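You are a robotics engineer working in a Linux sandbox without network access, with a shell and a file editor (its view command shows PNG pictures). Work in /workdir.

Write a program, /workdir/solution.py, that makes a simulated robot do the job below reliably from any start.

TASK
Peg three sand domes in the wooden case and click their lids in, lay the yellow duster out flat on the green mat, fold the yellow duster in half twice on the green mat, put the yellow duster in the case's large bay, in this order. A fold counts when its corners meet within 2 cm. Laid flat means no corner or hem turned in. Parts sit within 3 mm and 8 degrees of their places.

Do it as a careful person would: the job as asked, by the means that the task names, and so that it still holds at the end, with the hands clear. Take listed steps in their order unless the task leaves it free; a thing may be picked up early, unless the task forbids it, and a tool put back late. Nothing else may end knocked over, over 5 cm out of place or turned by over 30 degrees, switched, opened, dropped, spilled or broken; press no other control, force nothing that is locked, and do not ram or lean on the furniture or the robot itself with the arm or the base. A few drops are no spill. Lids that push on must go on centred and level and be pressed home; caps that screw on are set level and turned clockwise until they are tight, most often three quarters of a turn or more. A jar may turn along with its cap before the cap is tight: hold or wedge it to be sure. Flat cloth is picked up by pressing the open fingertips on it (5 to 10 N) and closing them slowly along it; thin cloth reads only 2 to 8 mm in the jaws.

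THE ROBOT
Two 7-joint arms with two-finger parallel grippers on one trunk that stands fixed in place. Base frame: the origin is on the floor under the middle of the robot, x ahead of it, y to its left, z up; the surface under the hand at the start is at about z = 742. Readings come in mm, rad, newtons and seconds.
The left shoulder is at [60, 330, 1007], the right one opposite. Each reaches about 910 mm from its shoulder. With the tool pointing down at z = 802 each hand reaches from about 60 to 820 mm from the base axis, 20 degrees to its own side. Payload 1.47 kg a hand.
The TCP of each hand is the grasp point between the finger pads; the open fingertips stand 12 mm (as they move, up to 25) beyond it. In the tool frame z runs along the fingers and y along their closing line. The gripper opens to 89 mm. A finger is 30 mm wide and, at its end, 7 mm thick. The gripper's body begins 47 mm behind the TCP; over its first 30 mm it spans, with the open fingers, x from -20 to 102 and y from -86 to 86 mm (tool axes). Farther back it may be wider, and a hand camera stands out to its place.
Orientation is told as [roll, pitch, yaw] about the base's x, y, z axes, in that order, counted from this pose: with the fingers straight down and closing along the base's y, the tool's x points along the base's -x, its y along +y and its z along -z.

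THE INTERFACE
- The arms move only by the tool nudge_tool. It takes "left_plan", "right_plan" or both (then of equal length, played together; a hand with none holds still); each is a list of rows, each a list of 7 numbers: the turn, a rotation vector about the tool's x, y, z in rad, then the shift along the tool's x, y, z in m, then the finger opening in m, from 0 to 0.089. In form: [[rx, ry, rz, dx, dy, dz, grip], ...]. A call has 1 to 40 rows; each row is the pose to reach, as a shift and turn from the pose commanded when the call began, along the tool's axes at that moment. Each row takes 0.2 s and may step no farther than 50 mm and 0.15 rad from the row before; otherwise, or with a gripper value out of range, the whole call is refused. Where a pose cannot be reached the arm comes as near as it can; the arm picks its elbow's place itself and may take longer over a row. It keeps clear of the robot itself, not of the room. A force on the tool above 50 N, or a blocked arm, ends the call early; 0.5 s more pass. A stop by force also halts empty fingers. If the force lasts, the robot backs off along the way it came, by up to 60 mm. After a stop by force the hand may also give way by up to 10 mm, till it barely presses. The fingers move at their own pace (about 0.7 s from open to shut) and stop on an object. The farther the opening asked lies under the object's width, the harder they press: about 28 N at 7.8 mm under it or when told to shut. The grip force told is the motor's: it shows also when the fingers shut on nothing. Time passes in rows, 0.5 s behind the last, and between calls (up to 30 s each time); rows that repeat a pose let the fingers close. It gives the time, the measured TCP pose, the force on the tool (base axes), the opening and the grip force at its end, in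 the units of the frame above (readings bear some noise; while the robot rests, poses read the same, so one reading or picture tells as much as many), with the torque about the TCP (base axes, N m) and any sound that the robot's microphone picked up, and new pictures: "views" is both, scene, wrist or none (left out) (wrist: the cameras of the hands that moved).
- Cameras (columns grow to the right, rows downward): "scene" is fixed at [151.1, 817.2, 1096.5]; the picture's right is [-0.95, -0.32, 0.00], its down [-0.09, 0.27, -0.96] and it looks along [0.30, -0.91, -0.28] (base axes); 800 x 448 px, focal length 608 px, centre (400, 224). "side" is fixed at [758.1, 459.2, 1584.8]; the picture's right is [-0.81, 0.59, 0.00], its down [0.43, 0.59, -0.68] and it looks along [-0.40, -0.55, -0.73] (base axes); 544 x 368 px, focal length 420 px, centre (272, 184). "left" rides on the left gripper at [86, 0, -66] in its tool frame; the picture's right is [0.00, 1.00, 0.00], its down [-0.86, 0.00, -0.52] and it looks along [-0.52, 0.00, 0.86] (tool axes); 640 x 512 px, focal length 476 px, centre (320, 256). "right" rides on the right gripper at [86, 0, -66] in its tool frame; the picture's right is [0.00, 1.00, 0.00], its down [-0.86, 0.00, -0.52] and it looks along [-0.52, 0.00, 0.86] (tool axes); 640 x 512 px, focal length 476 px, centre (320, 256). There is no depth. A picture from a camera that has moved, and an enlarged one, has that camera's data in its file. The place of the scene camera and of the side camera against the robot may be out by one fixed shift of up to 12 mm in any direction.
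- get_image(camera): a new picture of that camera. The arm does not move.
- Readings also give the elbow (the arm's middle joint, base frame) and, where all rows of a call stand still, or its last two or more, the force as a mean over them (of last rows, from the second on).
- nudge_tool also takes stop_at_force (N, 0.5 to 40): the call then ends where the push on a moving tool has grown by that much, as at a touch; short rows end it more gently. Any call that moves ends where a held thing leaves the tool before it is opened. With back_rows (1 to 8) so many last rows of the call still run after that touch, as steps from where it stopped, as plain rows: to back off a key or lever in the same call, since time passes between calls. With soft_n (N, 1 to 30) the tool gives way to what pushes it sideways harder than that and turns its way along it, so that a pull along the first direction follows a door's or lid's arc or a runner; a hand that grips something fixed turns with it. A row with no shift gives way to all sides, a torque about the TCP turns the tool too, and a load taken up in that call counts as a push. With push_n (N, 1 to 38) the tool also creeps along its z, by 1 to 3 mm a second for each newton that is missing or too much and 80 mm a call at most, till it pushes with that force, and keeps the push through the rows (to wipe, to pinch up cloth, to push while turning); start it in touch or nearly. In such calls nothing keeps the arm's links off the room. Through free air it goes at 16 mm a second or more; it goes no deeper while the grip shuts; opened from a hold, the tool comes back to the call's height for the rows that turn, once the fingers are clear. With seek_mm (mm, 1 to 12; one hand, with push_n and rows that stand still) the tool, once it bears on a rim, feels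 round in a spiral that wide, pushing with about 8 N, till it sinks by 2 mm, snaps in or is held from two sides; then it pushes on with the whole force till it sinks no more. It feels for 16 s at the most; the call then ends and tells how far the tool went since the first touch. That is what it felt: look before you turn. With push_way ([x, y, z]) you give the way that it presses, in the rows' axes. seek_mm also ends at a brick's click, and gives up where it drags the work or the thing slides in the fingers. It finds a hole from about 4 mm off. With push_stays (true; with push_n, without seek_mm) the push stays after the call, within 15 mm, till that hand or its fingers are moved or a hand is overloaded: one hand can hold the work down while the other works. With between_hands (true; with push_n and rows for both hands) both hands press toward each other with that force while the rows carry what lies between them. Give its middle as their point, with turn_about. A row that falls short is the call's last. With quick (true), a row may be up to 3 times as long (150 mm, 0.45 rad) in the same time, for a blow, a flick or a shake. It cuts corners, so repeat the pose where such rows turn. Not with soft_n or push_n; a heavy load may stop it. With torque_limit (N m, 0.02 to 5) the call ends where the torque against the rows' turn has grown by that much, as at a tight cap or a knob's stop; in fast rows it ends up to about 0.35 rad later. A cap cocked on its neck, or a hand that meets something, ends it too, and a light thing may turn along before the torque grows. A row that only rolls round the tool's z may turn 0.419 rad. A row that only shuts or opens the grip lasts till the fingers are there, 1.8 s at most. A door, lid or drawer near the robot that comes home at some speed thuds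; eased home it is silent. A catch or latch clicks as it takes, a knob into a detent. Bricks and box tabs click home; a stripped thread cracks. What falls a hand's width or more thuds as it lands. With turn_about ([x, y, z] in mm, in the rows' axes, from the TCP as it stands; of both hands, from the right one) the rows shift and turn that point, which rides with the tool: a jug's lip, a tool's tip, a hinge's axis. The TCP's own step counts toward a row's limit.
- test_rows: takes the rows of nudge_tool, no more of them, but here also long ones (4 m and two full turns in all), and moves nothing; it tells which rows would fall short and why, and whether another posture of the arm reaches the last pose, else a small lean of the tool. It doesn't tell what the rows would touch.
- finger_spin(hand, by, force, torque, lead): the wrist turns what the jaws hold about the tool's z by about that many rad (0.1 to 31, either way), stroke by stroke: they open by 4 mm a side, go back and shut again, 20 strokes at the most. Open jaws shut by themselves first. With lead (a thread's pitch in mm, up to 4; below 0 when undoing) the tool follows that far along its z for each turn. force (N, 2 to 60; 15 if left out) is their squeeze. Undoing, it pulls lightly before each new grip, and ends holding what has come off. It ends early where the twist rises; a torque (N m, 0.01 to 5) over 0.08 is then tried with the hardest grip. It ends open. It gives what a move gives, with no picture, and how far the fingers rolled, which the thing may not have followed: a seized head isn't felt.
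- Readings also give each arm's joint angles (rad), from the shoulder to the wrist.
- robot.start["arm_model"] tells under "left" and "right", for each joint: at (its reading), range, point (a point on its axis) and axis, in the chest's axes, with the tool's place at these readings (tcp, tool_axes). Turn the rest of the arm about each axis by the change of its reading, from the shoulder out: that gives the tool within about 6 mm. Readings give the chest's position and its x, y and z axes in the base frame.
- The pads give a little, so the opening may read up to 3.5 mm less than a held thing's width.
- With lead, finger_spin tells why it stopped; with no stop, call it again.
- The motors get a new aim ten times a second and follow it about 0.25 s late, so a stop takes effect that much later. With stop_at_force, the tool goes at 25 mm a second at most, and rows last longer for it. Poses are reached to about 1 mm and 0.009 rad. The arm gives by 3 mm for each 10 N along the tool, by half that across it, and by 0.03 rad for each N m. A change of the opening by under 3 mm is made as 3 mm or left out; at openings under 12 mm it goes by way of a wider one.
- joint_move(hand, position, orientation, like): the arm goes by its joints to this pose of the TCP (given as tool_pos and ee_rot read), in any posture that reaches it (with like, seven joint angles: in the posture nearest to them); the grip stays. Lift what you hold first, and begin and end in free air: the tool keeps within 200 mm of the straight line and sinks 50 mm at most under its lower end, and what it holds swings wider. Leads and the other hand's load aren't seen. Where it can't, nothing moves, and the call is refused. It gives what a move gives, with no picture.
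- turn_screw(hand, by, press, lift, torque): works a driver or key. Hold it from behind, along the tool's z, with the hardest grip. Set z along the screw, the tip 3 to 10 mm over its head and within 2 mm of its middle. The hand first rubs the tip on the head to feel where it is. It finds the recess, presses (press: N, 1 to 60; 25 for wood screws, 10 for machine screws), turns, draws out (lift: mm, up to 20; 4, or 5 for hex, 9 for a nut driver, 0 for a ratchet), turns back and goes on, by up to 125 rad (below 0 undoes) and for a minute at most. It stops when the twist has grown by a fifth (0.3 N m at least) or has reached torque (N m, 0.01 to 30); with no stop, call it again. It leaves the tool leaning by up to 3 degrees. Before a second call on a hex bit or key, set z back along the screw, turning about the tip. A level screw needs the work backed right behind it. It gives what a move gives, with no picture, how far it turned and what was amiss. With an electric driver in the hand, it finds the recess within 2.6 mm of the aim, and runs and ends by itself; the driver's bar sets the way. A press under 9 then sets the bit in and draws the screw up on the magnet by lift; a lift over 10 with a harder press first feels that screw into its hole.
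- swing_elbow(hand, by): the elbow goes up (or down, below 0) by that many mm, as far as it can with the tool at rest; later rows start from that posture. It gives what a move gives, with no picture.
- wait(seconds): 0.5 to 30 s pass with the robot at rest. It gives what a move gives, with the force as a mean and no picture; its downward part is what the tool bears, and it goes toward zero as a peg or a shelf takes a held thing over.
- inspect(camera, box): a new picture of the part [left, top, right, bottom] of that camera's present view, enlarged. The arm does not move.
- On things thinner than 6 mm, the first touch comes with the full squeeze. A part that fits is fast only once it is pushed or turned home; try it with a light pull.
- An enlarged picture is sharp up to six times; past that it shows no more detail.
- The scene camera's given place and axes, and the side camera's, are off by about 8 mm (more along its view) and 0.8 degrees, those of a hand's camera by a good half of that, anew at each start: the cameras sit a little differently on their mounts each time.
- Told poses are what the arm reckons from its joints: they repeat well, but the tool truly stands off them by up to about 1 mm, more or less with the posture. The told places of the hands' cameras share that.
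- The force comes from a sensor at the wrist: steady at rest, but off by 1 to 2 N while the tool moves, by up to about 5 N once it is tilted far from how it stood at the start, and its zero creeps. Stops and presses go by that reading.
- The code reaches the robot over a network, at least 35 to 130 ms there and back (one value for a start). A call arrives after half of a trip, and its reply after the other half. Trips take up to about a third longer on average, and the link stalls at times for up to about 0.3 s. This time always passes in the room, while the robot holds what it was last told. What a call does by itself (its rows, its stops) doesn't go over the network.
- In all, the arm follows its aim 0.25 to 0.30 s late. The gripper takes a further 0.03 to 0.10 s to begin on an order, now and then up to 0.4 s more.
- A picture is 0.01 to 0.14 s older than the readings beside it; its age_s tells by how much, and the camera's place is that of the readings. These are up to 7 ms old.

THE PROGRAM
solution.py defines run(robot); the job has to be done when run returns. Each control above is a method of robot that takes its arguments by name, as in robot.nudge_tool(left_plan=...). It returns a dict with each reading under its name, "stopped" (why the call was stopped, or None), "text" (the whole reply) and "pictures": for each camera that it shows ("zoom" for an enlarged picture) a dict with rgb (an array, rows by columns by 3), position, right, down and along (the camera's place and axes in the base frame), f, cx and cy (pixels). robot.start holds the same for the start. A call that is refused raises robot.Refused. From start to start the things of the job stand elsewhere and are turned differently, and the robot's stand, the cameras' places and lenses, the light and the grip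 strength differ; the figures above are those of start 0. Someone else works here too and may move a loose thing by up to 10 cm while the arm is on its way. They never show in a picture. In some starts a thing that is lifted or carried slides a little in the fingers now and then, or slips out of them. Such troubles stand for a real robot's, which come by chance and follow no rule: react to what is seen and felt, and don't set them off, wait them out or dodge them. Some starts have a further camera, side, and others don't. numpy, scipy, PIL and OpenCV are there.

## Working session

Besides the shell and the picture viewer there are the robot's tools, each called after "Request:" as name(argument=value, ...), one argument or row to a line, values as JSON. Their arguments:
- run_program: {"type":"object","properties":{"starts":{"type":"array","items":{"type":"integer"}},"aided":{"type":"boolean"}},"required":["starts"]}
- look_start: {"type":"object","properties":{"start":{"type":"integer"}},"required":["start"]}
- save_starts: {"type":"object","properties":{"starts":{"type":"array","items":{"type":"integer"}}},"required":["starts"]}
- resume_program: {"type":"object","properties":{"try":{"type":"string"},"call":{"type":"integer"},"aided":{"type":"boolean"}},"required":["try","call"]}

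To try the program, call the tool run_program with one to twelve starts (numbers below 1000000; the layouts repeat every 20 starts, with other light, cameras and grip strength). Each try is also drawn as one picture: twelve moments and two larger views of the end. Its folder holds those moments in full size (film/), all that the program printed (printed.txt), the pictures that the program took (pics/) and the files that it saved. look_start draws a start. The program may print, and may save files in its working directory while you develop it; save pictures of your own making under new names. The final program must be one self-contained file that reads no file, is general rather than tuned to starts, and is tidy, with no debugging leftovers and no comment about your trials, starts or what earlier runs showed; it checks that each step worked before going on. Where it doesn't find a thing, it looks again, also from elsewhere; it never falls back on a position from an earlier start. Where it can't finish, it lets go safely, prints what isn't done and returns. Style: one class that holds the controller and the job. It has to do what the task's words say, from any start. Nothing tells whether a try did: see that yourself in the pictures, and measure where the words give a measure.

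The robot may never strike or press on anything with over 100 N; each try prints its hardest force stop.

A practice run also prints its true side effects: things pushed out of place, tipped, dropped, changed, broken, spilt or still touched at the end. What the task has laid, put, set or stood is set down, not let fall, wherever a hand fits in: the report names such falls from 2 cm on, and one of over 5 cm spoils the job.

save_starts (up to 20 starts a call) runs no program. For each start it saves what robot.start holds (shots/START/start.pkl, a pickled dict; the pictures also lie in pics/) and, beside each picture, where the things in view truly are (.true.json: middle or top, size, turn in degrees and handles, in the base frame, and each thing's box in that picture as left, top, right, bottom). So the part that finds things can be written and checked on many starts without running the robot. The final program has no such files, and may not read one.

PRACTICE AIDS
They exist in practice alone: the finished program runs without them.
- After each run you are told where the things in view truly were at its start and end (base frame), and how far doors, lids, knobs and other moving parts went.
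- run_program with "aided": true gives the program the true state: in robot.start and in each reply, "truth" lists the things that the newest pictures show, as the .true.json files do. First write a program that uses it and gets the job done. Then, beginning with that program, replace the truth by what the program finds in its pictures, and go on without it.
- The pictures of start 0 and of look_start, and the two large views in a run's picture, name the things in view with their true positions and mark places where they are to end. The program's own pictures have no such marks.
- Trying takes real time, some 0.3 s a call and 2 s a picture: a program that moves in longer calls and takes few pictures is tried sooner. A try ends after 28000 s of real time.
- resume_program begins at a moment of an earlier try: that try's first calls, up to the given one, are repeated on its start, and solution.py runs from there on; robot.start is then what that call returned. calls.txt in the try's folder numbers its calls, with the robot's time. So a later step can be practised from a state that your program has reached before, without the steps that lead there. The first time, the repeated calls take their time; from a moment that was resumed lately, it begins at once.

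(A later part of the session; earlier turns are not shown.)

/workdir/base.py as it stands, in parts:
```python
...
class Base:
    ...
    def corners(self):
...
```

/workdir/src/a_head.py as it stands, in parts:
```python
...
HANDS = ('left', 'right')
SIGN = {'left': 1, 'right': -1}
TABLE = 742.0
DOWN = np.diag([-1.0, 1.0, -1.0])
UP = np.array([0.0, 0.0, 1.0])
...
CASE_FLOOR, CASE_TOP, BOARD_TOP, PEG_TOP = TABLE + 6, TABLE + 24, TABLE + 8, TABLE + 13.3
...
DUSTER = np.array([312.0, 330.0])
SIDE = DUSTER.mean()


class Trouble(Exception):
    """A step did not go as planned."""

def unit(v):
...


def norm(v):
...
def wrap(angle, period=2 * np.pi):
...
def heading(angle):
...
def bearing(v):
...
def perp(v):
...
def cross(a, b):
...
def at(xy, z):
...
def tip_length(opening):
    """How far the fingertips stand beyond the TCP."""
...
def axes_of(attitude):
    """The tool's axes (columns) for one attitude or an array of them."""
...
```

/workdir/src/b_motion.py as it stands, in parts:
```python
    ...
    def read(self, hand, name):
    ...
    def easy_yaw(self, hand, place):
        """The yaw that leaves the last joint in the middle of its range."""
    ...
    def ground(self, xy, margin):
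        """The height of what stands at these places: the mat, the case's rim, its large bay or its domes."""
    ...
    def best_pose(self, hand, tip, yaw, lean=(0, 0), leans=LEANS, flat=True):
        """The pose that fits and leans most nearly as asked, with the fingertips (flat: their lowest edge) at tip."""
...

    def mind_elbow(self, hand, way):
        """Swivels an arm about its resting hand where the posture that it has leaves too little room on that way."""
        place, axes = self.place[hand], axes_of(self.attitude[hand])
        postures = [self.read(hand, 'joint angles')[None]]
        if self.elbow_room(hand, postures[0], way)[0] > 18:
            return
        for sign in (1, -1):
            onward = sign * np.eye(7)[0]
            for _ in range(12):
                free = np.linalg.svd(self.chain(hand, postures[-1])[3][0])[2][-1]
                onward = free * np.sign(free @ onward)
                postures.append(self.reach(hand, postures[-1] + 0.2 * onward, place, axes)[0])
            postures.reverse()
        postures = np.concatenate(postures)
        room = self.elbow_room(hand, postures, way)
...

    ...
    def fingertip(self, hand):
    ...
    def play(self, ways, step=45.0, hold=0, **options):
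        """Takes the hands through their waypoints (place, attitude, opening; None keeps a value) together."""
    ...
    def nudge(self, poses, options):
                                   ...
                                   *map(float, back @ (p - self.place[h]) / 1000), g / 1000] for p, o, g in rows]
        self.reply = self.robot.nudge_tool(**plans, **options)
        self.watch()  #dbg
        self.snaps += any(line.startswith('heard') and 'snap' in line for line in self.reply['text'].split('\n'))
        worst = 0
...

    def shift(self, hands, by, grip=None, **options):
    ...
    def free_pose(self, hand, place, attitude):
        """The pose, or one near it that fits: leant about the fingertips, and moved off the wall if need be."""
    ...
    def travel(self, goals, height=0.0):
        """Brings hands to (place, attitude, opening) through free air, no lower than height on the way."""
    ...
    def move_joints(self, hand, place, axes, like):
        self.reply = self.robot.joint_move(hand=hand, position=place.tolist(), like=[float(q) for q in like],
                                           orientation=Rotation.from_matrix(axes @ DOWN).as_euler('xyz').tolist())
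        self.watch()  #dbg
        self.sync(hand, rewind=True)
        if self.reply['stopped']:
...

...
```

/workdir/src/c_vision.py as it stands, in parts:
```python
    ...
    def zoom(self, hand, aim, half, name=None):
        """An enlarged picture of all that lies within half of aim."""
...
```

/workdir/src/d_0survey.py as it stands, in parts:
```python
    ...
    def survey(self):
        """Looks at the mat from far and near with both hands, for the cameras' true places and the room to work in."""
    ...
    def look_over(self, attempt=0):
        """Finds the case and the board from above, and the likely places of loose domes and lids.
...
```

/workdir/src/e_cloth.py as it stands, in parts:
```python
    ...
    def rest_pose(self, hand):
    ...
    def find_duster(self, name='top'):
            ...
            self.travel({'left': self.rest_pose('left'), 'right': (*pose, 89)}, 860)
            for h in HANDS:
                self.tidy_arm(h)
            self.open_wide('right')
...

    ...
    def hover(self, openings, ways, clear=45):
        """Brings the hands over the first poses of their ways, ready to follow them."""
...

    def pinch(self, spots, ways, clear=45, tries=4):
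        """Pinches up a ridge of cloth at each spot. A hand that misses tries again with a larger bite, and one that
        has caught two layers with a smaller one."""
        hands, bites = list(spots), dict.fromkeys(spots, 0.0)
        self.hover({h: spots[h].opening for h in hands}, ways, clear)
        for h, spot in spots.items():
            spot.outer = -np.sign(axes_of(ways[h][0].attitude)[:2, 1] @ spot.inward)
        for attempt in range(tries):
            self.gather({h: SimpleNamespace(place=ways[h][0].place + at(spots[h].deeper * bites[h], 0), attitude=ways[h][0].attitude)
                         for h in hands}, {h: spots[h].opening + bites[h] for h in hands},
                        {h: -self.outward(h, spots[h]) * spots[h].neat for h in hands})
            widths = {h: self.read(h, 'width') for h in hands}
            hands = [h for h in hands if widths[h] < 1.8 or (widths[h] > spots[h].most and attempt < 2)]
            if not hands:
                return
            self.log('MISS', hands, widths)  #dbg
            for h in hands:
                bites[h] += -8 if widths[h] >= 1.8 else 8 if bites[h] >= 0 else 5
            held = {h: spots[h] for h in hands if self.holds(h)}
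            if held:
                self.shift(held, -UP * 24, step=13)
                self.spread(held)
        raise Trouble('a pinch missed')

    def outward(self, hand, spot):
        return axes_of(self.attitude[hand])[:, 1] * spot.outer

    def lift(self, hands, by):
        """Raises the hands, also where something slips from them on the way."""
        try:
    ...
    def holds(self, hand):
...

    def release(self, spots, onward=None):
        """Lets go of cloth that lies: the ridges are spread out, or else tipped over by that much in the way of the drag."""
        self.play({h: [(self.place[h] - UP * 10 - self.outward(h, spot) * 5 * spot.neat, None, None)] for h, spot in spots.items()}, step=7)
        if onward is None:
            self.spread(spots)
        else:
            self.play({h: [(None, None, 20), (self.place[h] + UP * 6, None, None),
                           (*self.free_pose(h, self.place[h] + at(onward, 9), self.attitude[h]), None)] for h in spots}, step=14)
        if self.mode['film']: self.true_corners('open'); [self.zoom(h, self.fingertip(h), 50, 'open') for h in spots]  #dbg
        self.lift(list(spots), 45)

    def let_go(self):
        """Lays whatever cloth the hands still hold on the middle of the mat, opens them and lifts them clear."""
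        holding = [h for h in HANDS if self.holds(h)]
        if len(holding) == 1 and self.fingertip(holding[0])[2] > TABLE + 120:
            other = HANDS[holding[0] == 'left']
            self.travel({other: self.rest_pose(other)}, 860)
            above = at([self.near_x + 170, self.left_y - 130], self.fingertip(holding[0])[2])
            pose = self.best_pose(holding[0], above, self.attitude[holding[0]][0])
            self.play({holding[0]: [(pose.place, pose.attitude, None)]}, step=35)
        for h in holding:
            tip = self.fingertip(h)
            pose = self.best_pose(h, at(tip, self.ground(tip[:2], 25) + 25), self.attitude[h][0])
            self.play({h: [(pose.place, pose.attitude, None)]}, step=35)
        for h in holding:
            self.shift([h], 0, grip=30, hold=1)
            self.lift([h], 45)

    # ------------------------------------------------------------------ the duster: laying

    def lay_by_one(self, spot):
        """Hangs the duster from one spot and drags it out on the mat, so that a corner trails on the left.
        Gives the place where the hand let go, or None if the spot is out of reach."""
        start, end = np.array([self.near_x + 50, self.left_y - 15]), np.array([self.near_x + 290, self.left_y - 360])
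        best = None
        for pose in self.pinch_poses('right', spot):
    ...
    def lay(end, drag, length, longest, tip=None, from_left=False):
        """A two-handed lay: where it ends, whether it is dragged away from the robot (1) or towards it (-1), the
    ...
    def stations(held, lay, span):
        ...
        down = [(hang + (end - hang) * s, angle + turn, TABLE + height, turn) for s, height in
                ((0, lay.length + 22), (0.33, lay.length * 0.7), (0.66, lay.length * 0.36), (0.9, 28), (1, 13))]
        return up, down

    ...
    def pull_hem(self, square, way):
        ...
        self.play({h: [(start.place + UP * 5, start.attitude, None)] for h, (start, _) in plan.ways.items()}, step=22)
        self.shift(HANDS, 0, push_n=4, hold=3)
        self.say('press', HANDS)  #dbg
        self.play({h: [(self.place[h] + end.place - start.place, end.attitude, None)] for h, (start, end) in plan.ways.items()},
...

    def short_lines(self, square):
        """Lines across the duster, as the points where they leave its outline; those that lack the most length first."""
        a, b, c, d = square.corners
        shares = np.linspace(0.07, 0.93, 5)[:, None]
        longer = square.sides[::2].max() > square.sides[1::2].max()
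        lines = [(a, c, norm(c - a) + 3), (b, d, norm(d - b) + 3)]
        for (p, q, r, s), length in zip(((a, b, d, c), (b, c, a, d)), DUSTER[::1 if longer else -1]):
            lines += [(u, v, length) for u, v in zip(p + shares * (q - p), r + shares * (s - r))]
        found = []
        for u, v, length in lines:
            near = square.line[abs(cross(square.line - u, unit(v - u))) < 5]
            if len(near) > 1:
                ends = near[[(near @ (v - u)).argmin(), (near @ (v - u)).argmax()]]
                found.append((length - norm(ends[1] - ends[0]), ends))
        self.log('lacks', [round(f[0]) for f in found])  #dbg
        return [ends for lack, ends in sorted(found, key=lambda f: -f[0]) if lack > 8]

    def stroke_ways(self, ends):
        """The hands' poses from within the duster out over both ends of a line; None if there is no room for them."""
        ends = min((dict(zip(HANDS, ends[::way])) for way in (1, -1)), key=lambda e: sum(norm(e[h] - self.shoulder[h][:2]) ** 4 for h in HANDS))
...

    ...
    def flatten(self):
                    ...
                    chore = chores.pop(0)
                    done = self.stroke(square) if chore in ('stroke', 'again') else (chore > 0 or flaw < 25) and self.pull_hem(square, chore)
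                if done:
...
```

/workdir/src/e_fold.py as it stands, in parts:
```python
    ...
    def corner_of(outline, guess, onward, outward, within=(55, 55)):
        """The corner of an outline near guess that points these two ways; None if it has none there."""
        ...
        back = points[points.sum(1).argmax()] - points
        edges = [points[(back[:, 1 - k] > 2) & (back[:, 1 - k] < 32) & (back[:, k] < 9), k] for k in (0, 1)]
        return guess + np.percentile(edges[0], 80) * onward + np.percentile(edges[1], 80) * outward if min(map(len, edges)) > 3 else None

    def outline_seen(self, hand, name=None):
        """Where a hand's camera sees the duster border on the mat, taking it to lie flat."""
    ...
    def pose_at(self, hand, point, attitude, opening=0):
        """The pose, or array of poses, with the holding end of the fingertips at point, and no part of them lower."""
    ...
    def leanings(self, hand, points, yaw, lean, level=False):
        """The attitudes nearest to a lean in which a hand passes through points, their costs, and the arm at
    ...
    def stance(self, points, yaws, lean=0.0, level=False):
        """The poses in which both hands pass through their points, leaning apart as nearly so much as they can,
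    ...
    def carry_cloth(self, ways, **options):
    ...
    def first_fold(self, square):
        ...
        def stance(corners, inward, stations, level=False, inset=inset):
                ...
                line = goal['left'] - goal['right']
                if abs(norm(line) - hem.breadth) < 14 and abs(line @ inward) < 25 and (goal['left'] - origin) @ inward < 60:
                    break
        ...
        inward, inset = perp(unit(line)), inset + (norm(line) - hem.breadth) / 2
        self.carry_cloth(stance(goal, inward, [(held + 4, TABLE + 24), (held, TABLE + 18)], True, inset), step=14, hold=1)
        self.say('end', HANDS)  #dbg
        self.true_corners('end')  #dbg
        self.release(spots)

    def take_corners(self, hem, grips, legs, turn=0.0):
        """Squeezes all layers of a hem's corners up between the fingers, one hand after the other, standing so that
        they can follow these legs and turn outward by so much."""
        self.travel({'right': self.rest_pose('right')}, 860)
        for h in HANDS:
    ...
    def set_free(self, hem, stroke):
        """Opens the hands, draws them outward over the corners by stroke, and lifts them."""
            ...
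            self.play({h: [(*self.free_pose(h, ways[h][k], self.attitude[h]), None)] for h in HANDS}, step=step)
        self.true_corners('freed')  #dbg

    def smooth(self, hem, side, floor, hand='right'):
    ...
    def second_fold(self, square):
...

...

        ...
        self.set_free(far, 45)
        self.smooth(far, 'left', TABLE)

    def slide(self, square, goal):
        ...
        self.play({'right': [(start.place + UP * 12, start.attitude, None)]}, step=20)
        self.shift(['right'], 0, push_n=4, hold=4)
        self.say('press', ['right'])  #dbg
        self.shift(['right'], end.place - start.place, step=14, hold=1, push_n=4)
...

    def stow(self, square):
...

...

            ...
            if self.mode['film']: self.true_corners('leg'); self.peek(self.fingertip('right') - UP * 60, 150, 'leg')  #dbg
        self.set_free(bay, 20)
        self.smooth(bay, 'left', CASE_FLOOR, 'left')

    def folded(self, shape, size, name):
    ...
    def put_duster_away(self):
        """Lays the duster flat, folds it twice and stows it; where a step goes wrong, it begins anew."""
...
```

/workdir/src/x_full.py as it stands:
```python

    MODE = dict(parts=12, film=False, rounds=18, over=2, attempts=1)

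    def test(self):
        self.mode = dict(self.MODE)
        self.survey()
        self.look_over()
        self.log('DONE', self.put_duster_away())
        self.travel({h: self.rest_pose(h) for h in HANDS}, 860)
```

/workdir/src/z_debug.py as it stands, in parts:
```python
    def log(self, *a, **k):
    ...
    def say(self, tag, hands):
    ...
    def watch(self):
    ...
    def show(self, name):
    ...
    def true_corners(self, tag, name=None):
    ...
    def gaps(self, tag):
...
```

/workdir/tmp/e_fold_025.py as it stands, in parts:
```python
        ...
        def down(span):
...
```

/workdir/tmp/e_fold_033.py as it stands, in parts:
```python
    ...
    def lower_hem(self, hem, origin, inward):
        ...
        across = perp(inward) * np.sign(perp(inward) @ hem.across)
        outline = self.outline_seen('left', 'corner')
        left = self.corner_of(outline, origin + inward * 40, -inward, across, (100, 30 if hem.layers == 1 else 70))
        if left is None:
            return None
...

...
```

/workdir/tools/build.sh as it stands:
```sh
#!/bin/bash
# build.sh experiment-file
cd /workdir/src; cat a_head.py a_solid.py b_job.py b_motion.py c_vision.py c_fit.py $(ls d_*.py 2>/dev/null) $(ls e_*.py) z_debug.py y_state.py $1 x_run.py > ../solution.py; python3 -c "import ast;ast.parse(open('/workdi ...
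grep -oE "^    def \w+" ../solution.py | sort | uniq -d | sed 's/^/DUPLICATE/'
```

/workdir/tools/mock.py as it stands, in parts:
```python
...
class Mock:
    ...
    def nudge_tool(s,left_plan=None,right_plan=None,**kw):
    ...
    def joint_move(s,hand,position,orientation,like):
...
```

View /workdir/tmp/a.png

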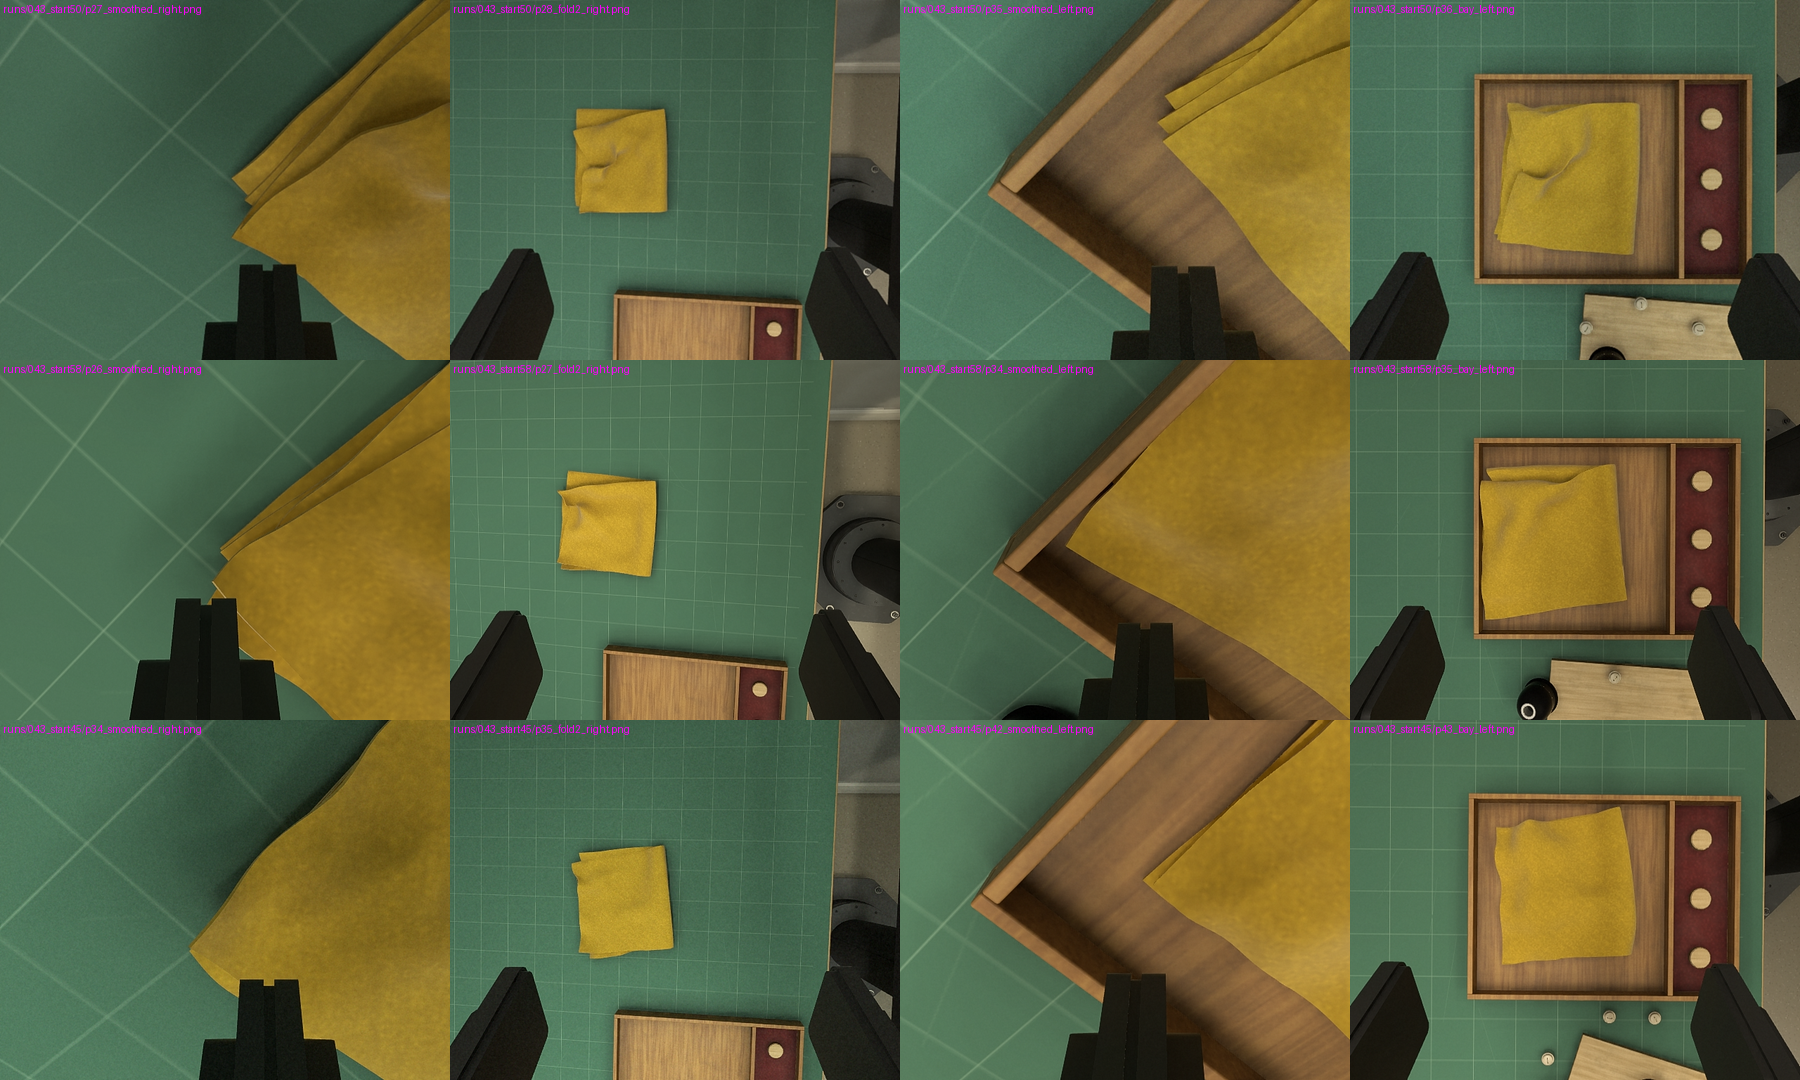

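```bash
cd /workdir; grep -h STOPPED runs/043*/log.txt | cut -c1-170 | sed 's/^ *[0-9.]* //' | cut -c1-120 | sort | uniq -c | sort -rn | head -8; cp -r src src_043
python3 - <<'E'
import re
def sub(f,a,b):
    s=open(f).read(); assert s.count(a)==1,(f,a,s.count(a)); open(f,'w').write(s.replace(a,b))
def meth(f,name,new):
    s=open(f).read()
    m=re.search(r'(    @staticmethod\n)?    def '+name+r'\(.*?(?=\n    def |\n    @static|\n    # ---|\Z)',s,re.S); assert m,name
    open(f,'w').write(s[:m.start()]+new.strip('\n')+'\n'+s[m.end():])
open('tools/ed.py','w').write('''import re
def sub(f,a,b):
    f='/workdir/src/'+f; s=open(f).read(); assert s.count(a)==1,(f,a,s.count(a)); open(f,'w').write(s.replace(a,b))
def meth(f,name,new):
    f='/workdir/src/'+f; s=open(f).read()
    m=re.search(r'(    @staticmethod\\n)?    def '+name+r'\\(.*?(?=\\n    def |\\n    @static|\\n    # ---|\\Z)',s,re.S); assert m,name
    open(f,'w').write(s[:m.start()]+new.strip('\\n')+'\\n'+s[m.end():] if new else s[:m.start()]+s[m.end()+1:])
''')
E
cd tools; python3 - <<'E'
from ed import *
C='e_cloth.py'; F='e_fold.py'
meth(C,'gather','''
    def press(self, hands, force):
        """Lowers fingertips that stand just over the cloth until they press on it."""
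        for _ in range(3):
            self.shift(hands, 0, push_n=force, hold=3)
            hands = [h for h in hands if self.read(h, 'wrist_force')[2] < 0.65 * force]
            if not hands:
                return

    def work_fingers(self, openings, drifts, force):
        """Slowly opens or shuts fingertips that press on the cloth, while each hand moves by its drift. The fingers
        grow longer as they shut, so the hands make up for that."""
        steps = int(max(abs(opening - self.grip[h]) for h, opening in openings.items()) // 6.5) + 1
        ways = {}
        for h, opening in openings.items():
            first, along = self.grip[h], axes_of(self.attitude[h])[:, 2] * (1 if opening > self.grip[h] else 0.7)
            ways[h] = [(self.place[h] + drifts[h] * (w - first) / (opening - first) + along * (tip_length(first) - tip_length(w)), None, w)
                       for w in np.maximum(np.linspace(first, opening, steps + 1)[1:], 12)]
        self.play(ways, hold=1, push_n=force)

    def gather(self, poses, openings, drifts):
        """Presses the open fingertips down at these poses, shuts them slowly and lifts them a little. Meanwhile each
        hand moves by its drift times the way of a finger."""
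        hands = list(poses)
        self.play({h: [(pose.place + UP * 25, pose.attitude, openings[h]), (pose.place + UP * 5, None, None)]
                   for h, pose in poses.items()}, step=25)
        self.press(hands, 7)
        self.say('press', hands)  #dbg
        self.work_fingers(dict.fromkeys(hands, 12), {h: drifts[h] * (openings[h] - 12) / 2 for h in hands}, 7)
        self.say('worked', hands)  #dbg
        stalled = hands
        for drift, opening in ((5, 7), (0, 0), (0, 0)):
            self.play({h: [(self.place[h] + UP * 3 + drifts[h] * drift, None, opening), (None, None, None), (None, None, 0)] for h in stalled})
            self.say('shut', stalled)  #dbg
            stalled = [h for h in stalled if self.read(h, 'finger_force') < 14 and self.read(h, 'width') > 5]
            if not stalled:
                break
        self.lift(hands, 25)
        self.say('lifted', hands)  #dbg
''')
meth(C,'pinch','''
    def pinch(self, spots, ways, clear=45, tries=4):
        """Pinches up a ridge of cloth at each spot. A hand that misses tries again with a larger bite, and one that
        has caught two layers with a smaller one."""
        hands, places = list(spots), {h: ways[h][0].place for h in spots}
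        self.hover({h: spots[h].opening for h in hands}, ways, clear)
        for h, spot in spots.items():
            spot.outer = -np.sign(axes_of(ways[h][0].attitude)[:2, 1] @ spot.inward)
        for attempt in range(tries):
            self.gather({h: SimpleNamespace(place=places[h], attitude=ways[h][0].attitude) for h in hands},
                        {h: spots[h].opening for h in hands}, {h: -self.outward(h, spots[h]) * spots[h].neat for h in hands})
            widths = {h: self.read(h, 'width') for h in hands}
            hands = [h for h in hands if widths[h] < 1.8 or (widths[h] > spots[h].most and attempt < 2)]
            if not hands:
                return
            self.log('MISS', hands, widths)  #dbg
            held = {h: spots[h] for h in (hands if attempt < tries - 1 else spots) if self.holds(h)}
            if held:
                self.shift(held, -UP * 24, step=13)
                self.spread(held)
            for h in hands:
                bite = -8 if widths[h] >= 1.8 else 8 if spots[h].opening >= 40 else 5
                spots[h].opening, places[h] = spots[h].opening + bite, places[h] + at(spots[h].deeper * bite, 0)
        self.lift(list(spots), 45)
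        raise Trouble('a pinch missed')
''')
meth(C,'outward','''
    def outward(self, hand, spot):
        """The level way from the inner finger to the outer one."""
        return at(unit(axes_of(self.attitude[hand])[:2, 1]), 0) * spot.outer
''')
meth(C,'spread','''
    def spread(self, spots, sweep=0):
        """Undoes pinches: the fingers press and open, in a neat pinch the outer one alone, and move outward by sweep."""
        self.press(spots, 4)
        openings = {h: spot.opening + 8 for h, spot in spots.items()}
        self.work_fingers(openings, {h: self.outward(h, spot) * (spot.neat * openings[h] / 2 + sweep) for h, spot in spots.items()}, 4)
        self.say('spread', spots)  #dbg

    def canted(self, hand, tip, outward):
        """A pose with the fingertips at tip, and the outer one a little lower than the inner where the arm allows."""
        yaw, lean = self.attitude[hand][0], self.attitude[hand][1:]
        leans = np.outer(np.arange(-15, 16) * 0.05, heading(yaw)) - self.mode['cant'] * outward[:2]
        pose = self.best_pose(hand, tip, yaw, leans[norm(leans - lean).argmin()], leans)
        return pose if pose.lack < 10 else self.best_pose(hand, tip, yaw, lean)
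''')
meth(C,'release','''
    def release(self, spots, onward=None):
        """Lets go of cloth that lies. Either the ridges are tipped over by that much in the way of the drag, or the
        hands land inward, so that the loose corners trail under the outer fingers, and these spread the ridges out."""
        if onward is None:
            sweep, out = self.mode['sweep'], {h: self.outward(h, spot) for h, spot in spots.items()}
            self.carry_cloth({h: [self.canted(h, at(self.fingertip(h) - out[h] * sweep, TABLE + 4), out[h])] for h in spots}, step=7)
            self.true_corners('landed')  #dbg
            self.spread(spots, sweep)
        else:
            self.shift(spots, -UP * 10, step=7)
            self.play({h: [(None, None, 20), (self.place[h] + UP * 6, None, None),
                           (*self.free_pose(h, self.place[h] + at(onward, 9), self.attitude[h]), None)] for h in spots}, step=14)
        self.lift(list(spots), 45)
''')
meth(C,'let_go','''
    def let_go(self):
        """Lays whatever cloth the hands still hold on the mat, opens them and lifts them clear."""
        for _ in range(4):
            try:
                holding = [h for h in HANDS if self.holds(h)]
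                if len(holding) == 1 and self.fingertip(holding[0])[2] > TABLE + 120:
                    other = HANDS[holding[0] == 'left']
                    self.travel({other: self.rest_pose(other)}, 860)
                    above = at([self.near_x + 170, self.left_y - 130], self.fingertip(holding[0])[2])
                    self.carry_cloth({holding[0]: [self.best_pose(holding[0], above, self.attitude[holding[0]][0])]}, step=35)
                if holding:
                    tips = {h: self.fingertip(h) for h in holding}
                    self.carry_cloth({h: [self.best_pose(h, at(tip, self.ground(tip[:2], 25) + 20), self.attitude[h][0], self.attitude[h][1:])]
                                      for h, tip in tips.items()}, step=35)
                    self.shift(holding, 0, grip=30, hold=1)
                for h in HANDS:
                    if self.fingertip(h)[2] < TABLE + 80:
                        self.lift([h], 60)
                return
            except Trouble as trouble:
                self.log('TROUBLE again', trouble)  #dbg
        self.shift(HANDS, UP * 20, grip=30, hold=1)
''')
sub(C,"(0.9, 28), (1, 13))]","(0.9, 30), (1, 13 if lay.tip else 20))]")
meth(C,'short_lines','''
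    def short_lines(self, square):
        """Lines across the duster: where they leave its outline, the length that they lack, and whether they run along
        the weave. Those that lack the most come first."""
        a, b, c, d = square.corners
        shares = np.linspace(0.045, 0.955, 5)[:, None]
        longer = square.sides[::2].max() > square.sides[1::2].max()
        lines = [(a, c, norm(c - a) + 3, False), (b, d, norm(d - b) + 3, False)]
        for (p, q, r, s), length in zip(((a, b, d, c), (b, c, a, d)), DUSTER[::1 if longer else -1]):
            lines += [(u, v, length, True) for u, v in zip(p + shares * (q - p), r + shares * (s - r))]
        found = []
        for u, v, length, straight in lines:
            near = square.line[abs(cross(square.line - u, unit(v - u))) < 5]
            if len(near) > 1:
                ends = near[[(near @ (v - u)).argmin(), (near @ (v - u)).argmax()]]
                found.append((ends, length - norm(ends[1] - ends[0]), straight))
        self.log('lacks', [round(f[1]) for f in found])  #dbg
        return sorted((line for line in found if line[1] > 8), key=lambda line: -line[1])
''')
meth(C,'stroke_ways','''
    def plan_strokes(self, ends, hold, start, beyond):
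        """The hands' poses near both ends of a line: where they hold the duster down, and from where to where they
        stroke it outward. None if there is no room for them."""
        ends = min((dict(zip(HANDS, ends[::way])) for way in (1, -1)), key=lambda e: sum(norm(e[h] - self.shoulder[h][:2]) ** 4 for h in HANDS))
        points, yaws, self.end = {}, {}, dict.fromkeys(HANDS, 0)
        for h, other in (HANDS, HANDS[::-1]):
            out, easy = unit(ends[h] - ends[other]), self.easy_yaw(h, ends[h])
            clear = [xy for xy in ends[h] + np.linspace(-20, beyond, 12)[:, None] * out if self.ground(xy, 24) == TABLE and xy[0] > self.mat[0] + 10]
            if not clear:
                return None
            places = ends[h] - hold * out, ends[h] - start * out, clear[-1]
            points[h] = np.array([at(xy, TABLE) for xy in places] + [at(places[0], TABLE + 80), at(places[2], TABLE + 40)])
            yaws[h] = easy + wrap(bearing(perp(out)) - easy, np.pi)
        try:
            return {h: way[:3] for h, way in self.stance(points, yaws).items()}
        except Trouble:
            return None
''')
meth(C,'stroke','''
    def stroke(self, ways, pressed):
        """Each hand in turn strokes outward while the other holds the duster down. Across the weave, where cloth
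        gives, the fingertips only brush it and then pat it."""
        self.hover(dict.fromkeys(HANDS, 0), ways)
        for h, other in (HANDS, HANDS[::-1]):
            start, end = ways[h][1:]
            self.play({g: [(pose.place + UP * z, None, None) for z in (35, 6)] for g, pose in ((h, start), (other, ways[other][0]))}, step=25)
            self.press(HANDS, 3)
            self.press([other], 8)
            self.say('held', HANDS)  #dbg
            if pressed:
                self.shift([h], end.place - start.place, step=10, hold=1, push_n=3)
            else:
                self.shift([h], UP * 3)
                self.shift([h], end.place - start.place, step=12)
                self.press([h], 3)
            self.say('stroked', HANDS)  #dbg
            self.lift(HANDS, 30)

    def brush(self, square):
        """Strokes outward over both ends of the duster's shortest line, to open what is turned in on top there.
        Tells whether there was such a line."""
        for ends, lack, straight in self.short_lines(square):
            start = np.clip(lack + 25, 45, 75)
            ways = self.plan_strokes(ends, max(start, 60), start, min(lack + 8, 50) if straight else min(lack - 8, 40))
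            if ways:
                self.log('line', np.round(ends).tolist(), round(lack), straight)  #dbg
                self.stroke(ways, straight)
                return True
        return False
''')
sub(C,"done = self.stroke(square) if","done = self.brush(square) if")
sub(C,"        self.shift(HANDS, 0, push_n=4, hold=3)\n","        self.press(HANDS, 4)\n")
# folds
sub(F,"(back[:, 1 - k] > 2) & (back[:, 1 - k] < 32) & (back[:, k] < 9)","(back[:, 1 - k] > 10) & (back[:, 1 - k] < 38) & (back[:, k] < 9)")
sub(F,"(goal['left'] - origin) @ inward < 60","(goal['left'] - origin) @ inward < 85")
sub(F,"""[(held + 4, TABLE + 24), (held, TABLE + 18)], True, inset), step=14, hold=1)""","""[(held + 4, TABLE + 28), (held, TABLE + 23)], True, inset), step=14, hold=1)""")
sub(F,"""        self.true_corners('end')  #dbg
        self.release(spots)
""","""        self.true_corners('end')  #dbg
        self.release(spots)
        self.true_corners('released'); self.gaps('released')  #dbg
        ways = self.plan_strokes(np.array([goal[h] + inward * held for h in HANDS]), 68, 28, -2)
        if ways:
            self.stroke(ways, True)
""")
sub(F,"""        for h in HANDS:
            seen = self.corner_of(self.outline_seen(h, 'corner'), far.corners[h], -far.inward""","""        outline = self.outline_seen('left', 'corner')
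        for h in HANDS:
            seen = self.corner_of(outline, far.corners[h], -far.inward""")
sub(F,"        self.shift(['right'], 0, push_n=4, hold=4)\n","        self.press(['right'], 4)\n")
meth(F,'smooth','''
    def smooth(self, hem, side, floor, hand, path, name='smoothed'):
        """Takes the shut fingertips outward over the corners on this side of a hem, along a path given as (how far from
        the corner, how high), and presses them down."""
        corner, into = hem.corners[side], unit(hem.inward - SIGN[side] * hem.across)
        other = HANDS[hand == 'left']
        self.end, easy = {hand: 0}, self.easy_yaw(hand, corner)
        points = np.array([at(corner + into * u, floor + z) for u, z in path])
        attitude = self.leanings(hand, points[[0, -1]], easy + wrap(bearing(perp(into)) - easy, np.pi), 0.0)[0][0]
        way = [self.pose_at(hand, point, attitude) for point in points]
        if self.fingertip(other)[2] < TABLE + 200:
            self.travel({other: self.rest_pose(other)}, 860)
        self.hover({hand: 0}, {hand: way}, 30)
        self.play({hand: [(pose.place, pose.attitude, None) for pose in way]}, step=14)
        self.say('stroked', [hand])  #dbg
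        self.press([hand], 5)
        self.say('patted', [hand])  #dbg
        self.lift([hand], 60)
        self.true_corners(name); self.gaps(name); self.zoom(hand, at(corner, floor), 60, name)  #dbg
''')
sub(F,"        self.smooth(far, 'left', TABLE)\n","""        self.smooth(far, 'left', TABLE, 'right', STROKE)
        self.smooth(far, 'left', TABLE, 'right', PATS, 'patted')
        self.smooth(far, 'right', TABLE, 'right', STROKE, 'rightside')
""")
sub(F,"""        self.set_free(bay, 20)
        self.smooth(bay, 'left', CASE_FLOOR, 'left')
""","""        self.set_free(bay, self.mode['free'])
        self.smooth(bay, 'left', CASE_FLOOR, 'left', PATS, 'baypat')
""")
sub('a_head.py',"SIDE = DUSTER.mean()\n","""SIDE = DUSTER.mean()
# Paths of a fingertip towards a corner of the folded duster: how far from the corner, and how high.
STROKE = [(80, 28), (55, 13), (35, 8), (12, 7)]
PATS = [(u, z) for u in (68, 54, 40, 26) for z in (22, 6, 6, 20)] + [(12, 20), (12, 9)]
""")
sub(F,"        self.true_corners('freed')  #dbg\n","        self.true_corners('freed'); self.gaps('freed')  #dbg\n")
M='b_motion.py'
sub(M,"""        self.reply = self.robot.nudge_tool(**plans, **options)
        self.watch()  #dbg
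""","""        self.order(self.robot.nudge_tool, **plans, **options)
""")
sub(M,"""        self.reply = self.robot.joint_move(hand=hand, position=place.tolist(), like=[float(q) for q in like],
                                           orientation=Rotation.from_matrix(axes @ DOWN).as_euler('xyz').tolist())
        self.watch()  #dbg
""","""        self.order(self.robot.joint_move, hand=hand, position=place.tolist(), like=[float(q) for q in like],
                   orientation=Rotation.from_matrix(axes @ DOWN).as_euler('xyz').tolist())
""")
sub(M,"""    def mind_elbow(self, hand, way):""","""    def order(self, control, **arguments):
        try:
            self.reply = control(**arguments)
        except self.robot.Refused as refusal:
            raise Trouble(f'a move was refused: {refusal}') from None
        self.watch()  #dbg

    def mind_elbow(self, hand, way):""")
open('/workdir/src/x_full.py','w').write('''
    MODE = dict(parts=12, film=False, rounds=18, over=2, attempts=1, cant=0.04, sweep=14, free=20)

    def test(self):
        self.mode = dict(self.MODE)
        self.survey()
        self.look_over()
        pick = int(abs(self.mounts['left'][0]) * 1000)
        self.mode.update(cant=(0.0, 0.04)[pick % 2], free=(6, 20)[pick // 2 % 2])
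        self.log('MODE', self.mode)
        self.log('DONE', self.put_duster_away())
        self.travel({h: self.rest_pose(h) for h in HANDS}, 860)
''')
E
cd ..; tools/build.sh x_full.py; grep -n "def lift" -A9 src/e_cloth.py; cat tools/mockstroke.py tools/mockflat.py | cut -c1-200
```

```text
      2 STOPPED stopped in row 6 (right hand): the force on the tool passed its limit at 50 N (the readings are from after the s
      1 STOPPED stopped in row 9 (right hand): the held thing left the tool; the commanded pose is now the measured one []
      1 STOPPED stopped in row 5 (right hand): the held thing left the tool; the commanded pose is now the measured one []
      1 STOPPED stopped in row 5 (right hand): the force on the tool passed its limit at 50 N (the readings are from after the s
      1 STOPPED stopped in row 2 (right hand): the held thing left the tool; the commanded pose is now the measured one []
      1 STOPPED stopped in row 12 (right hand): the force on the tool passed its limit at 50 N (the readings are from after the 
126:    def lift(self, hands, by):
127-        """Raises the hands, also where something slips from them on the way."""
128-        try:
129-            self.play({h: [(*self.free_pose(h, self.place[h] + UP * by, self.attitude[h]), None)] if by > 30
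130-                       else [(self.place[h] + UP * by, None, None)] for h in hands}, step=15)
131-        except Trouble as trouble:
132-            if 'left the tool' not in str(trouble):
133-                raise
134-
135-    def holds(self, hand):
import sys; sys.path[:0]=['/workdir','/workdir/tools']
from mock import *
import os; os.chdir('/workdir/tmp')
for k in map(int,sys.argv[1:]):
    m=Mock(k); j=Job(m); m.job=j; j.say=lambda *a:None; j.keep=lambda *a:None; j.cloth_truth=lambda:None; j.gaps=lambda *a:None; j.zoom=lambda *a:None; j.true_corners=lambda *a:None
    j.log=lambda *a,**k:(print(*a,**k) if a[0][:6] in os.environ.get('SHOW','astrid stance elbow MISS way').split() else None)
    c=j.thing('wooden case')['centre']; x0=max(c[0]-166,330+0.5*max(0,c[1]-70)); yl=c[1]-170; o=np.array([x0,yl])
    j.case=np.r_[c[:2],0.]; j.mat=j.case[:2]-[191,660]; j.wall=j.mat[1]-30; j.near_x=x0; j.left_y=yl
    j.mode=dict(j.MODE)
    print('=====',k,c); j.posture('left',*j.rest_pose('left')[:2]); j.posture('right',*j.rest_pose('right')[:2]); t=time.time()
    for dx in (0,75):
      m.polys=[rect(o+[dx+156,-182],0,312,330)]
      for i in range(12):
        e=j.short_lines(j.show('flat'))[i]; print(np.round(e).tolist())
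        try: j.stroke(e)
        except Trouble as e: print('TROUBLE',e)
    print('cpu',time.time()-t,'margin',m.marg)
import sys; sys.path[:0]=['/workdir','/workdir/tools']
from mock import *
import os; os.chdir('/workdir/tmp')
for k in map(int,sys.argv[1:]):
    m=Mock(k); j=Job(m); m.job=j; j.say=lambda *a:None; j.keep=lambda *a:None; j.cloth_truth=lambda:None; j.gaps=lambda *a:None; j.zoom=lambda *a:None; j.true_corners=lambda *a:None
    j.log=lambda *a,**k:(print(*a,**k) if a[0][:5] in os.environ.get('SHOW','DO TROUB').split() else None)
    c=j.thing('wooden case')['centre']; x0=max(c[0]-166,330+0.5*max(0,c[1]-70)); yl=c[1]-170; o=np.array([x0,yl]); d=np.array(j.thing('yellow duster')['centre'][:2])
    j.case=np.r_[c[:2],0.]; j.mat=j.case[:2]-[191,660]; j.wall=j.mat[1]-30; j.near_x=x0; j.left_y=yl
    j.mode=dict(j.MODE,rounds=20,over=2)
    ear=lambda x:o+np.array([[310,-15],[25,-15],[0,-40],[0,-345],[310,-345]])+[x,0]
    m.polys=[d+np.array([[-130,0],[-30,-60],[90,-50],[130,10],[0,60]]), o+np.array([[80,-70],[40,-180],[290,-390],[150,-100]]),
      o+np.array([[5,10],[5,-400],[100,-380],[270,-170]]), o+np.array([[280,-20],[250,0],[10,0],[10,-325],[250,-325],[320,-250]]),
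      *[ear(x) for x in (0,75,75,0,0,0,0,75,75,0,0,75,75,0)], rect(o+[160,-180],0,316,334)]
    print('=====',k,c); j.posture('left',*j.rest_pose('left')[:2]); j.posture('right',*j.rest_pose('right')[:2]); t=time.time()
    print(bool(j.flatten()),'cpu',time.time()-t,'margin',m.marg)
```

```bash
cd /workdir/tools; python3 - <<'E'
from ed import *
C='e_cloth.py'
meth(C,'lift','''
    def lift(self, hands, by):
        """Raises the hands, also where something slips from them on the way."""
        ways = {h: [(*self.free_pose(h, self.place[h] + UP * by, self.attitude[h]), None)] if by > 30
                else [(self.place[h] + UP * by, None, None)] for h in hands}
        for _ in range(3):
            try:
                return self.play(ways, step=15)
            except Trouble as trouble:
                if 'left the tool' not in str(trouble):
                    raise
''')
sub(C,"out[h] * sweep, TABLE + 4)","out[h] * sweep, TABLE + 5)")
s=open('mockstroke.py').read()
s=s[:s.index("      for i in range(12):")]+'''      for e,lack,st in (lambda q:(setattr(q,'line',q.centre+(q.line-q.centre)*0.96),j.short_lines(q))[1])(j.show('flat')):
        w=j.plan_strokes(e,60,45,20); print('+' if w else np.round(e).tolist(),end=' ')
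        if w: j.stroke(w,st)
    print('cpu',time.time()-t,'margin',m.marg)
'''
open('mockstroke.py','w').write(s)
E
cd ..; tools/build.sh x_full.py; (SHOW="TROUBL stance" timeout 500 python3 tools/mockfold.py 0 6 11 14 15 18 3 2>&1 | cut -c1-170 | grep -vE "stance cost [01]\.|stance cost 2\.[0-4]" | head -60) & (SHOW=x timeout 500 python3 tools/mockstroke.py 6 15 2>&1 | cut -c1-900 | tail -20); wait
```

```text
===== 6 [440.0, 0.0, 754.0]
+ + +    GAP -15 [ 466. -211.  850.] [ 482. -326.  850.] {'quick': True}
+ + + [[335.0, -506.0], [636.0, -505.0]] + + + + + + + + + + +    MISFIT left 19 [ 381. -418.  777.] [-4.71  0.4  -0.65] span [598.] bend [0.06] roll [0.31] wall [0.] {'push_n': 3}
   MISFIT left 18 [ 381. -418.  792.] [-4.71  0.4  -0.65] span [596.] bend [0.07] roll [0.31] wall [0.] {}
   MISFIT left 13 [ 401. -418.  807.] [-4.71  0.4  -0.65] span [602.] bend [0.12] roll [0.35] wall [0.] {}
[[410.0, -506.0], [711.0, -505.0]] + + [[707.0, -510.0], [698.0, -192.0]] + + cpu 16.372979879379272 margin 277.0825465203271
===== 15 [540.0, 200.0, 754.0]
+ + +    GAP -20 [ 533. -151.  850.] [ 547. -267.  850.] {'quick': True}
+ + + + + + + + + + + + + + + + + + + + +    GAP -40 [622. -27. 850.] [662. -44. 850.] {'quick': True}
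cpu 18.885403633117676 margin 160.36683375460547
===== 0 [390.0, 50.0, 754.0]
True cpu 6.205859422683716 margin 225.93236953519659
===== 6 [440.0, 0.0, 754.0]
True cpu 6.231532335281372 margin 273.60301453556696
===== 11 [540.0, 200.0, 754.0]
   MISFIT right 14 [718. -62. 770.] [-1.57 -0.04  0.05] span [639.] bend [1.23] roll [-1.23] wall [0.] {'push_n': 4}
True cpu 6.3929762840271 margin 156.48476611453083
===== 14 [440.0, 200.0, 754.0]
True cpu 7.254007577896118 margin 156.19538025013907
===== 15 [540.0, 200.0, 754.0]
True cpu 7.053741931915283 margin 156.2152251433202
===== 18 [540.0, 200.0, 754.0]
   MISFIT right 14 [718. -62. 770.] [-1.57 -0.04  0.05] span [639.] bend [1.23] roll [-1.23] wall [0.] {'push_n': 4}
True cpu 6.7434258460998535 margin 156.3437941774365
===== 3 [390.0, 150.0, 754.0]
True cpu 6.762401103973389 margin 167.44424290442407
```

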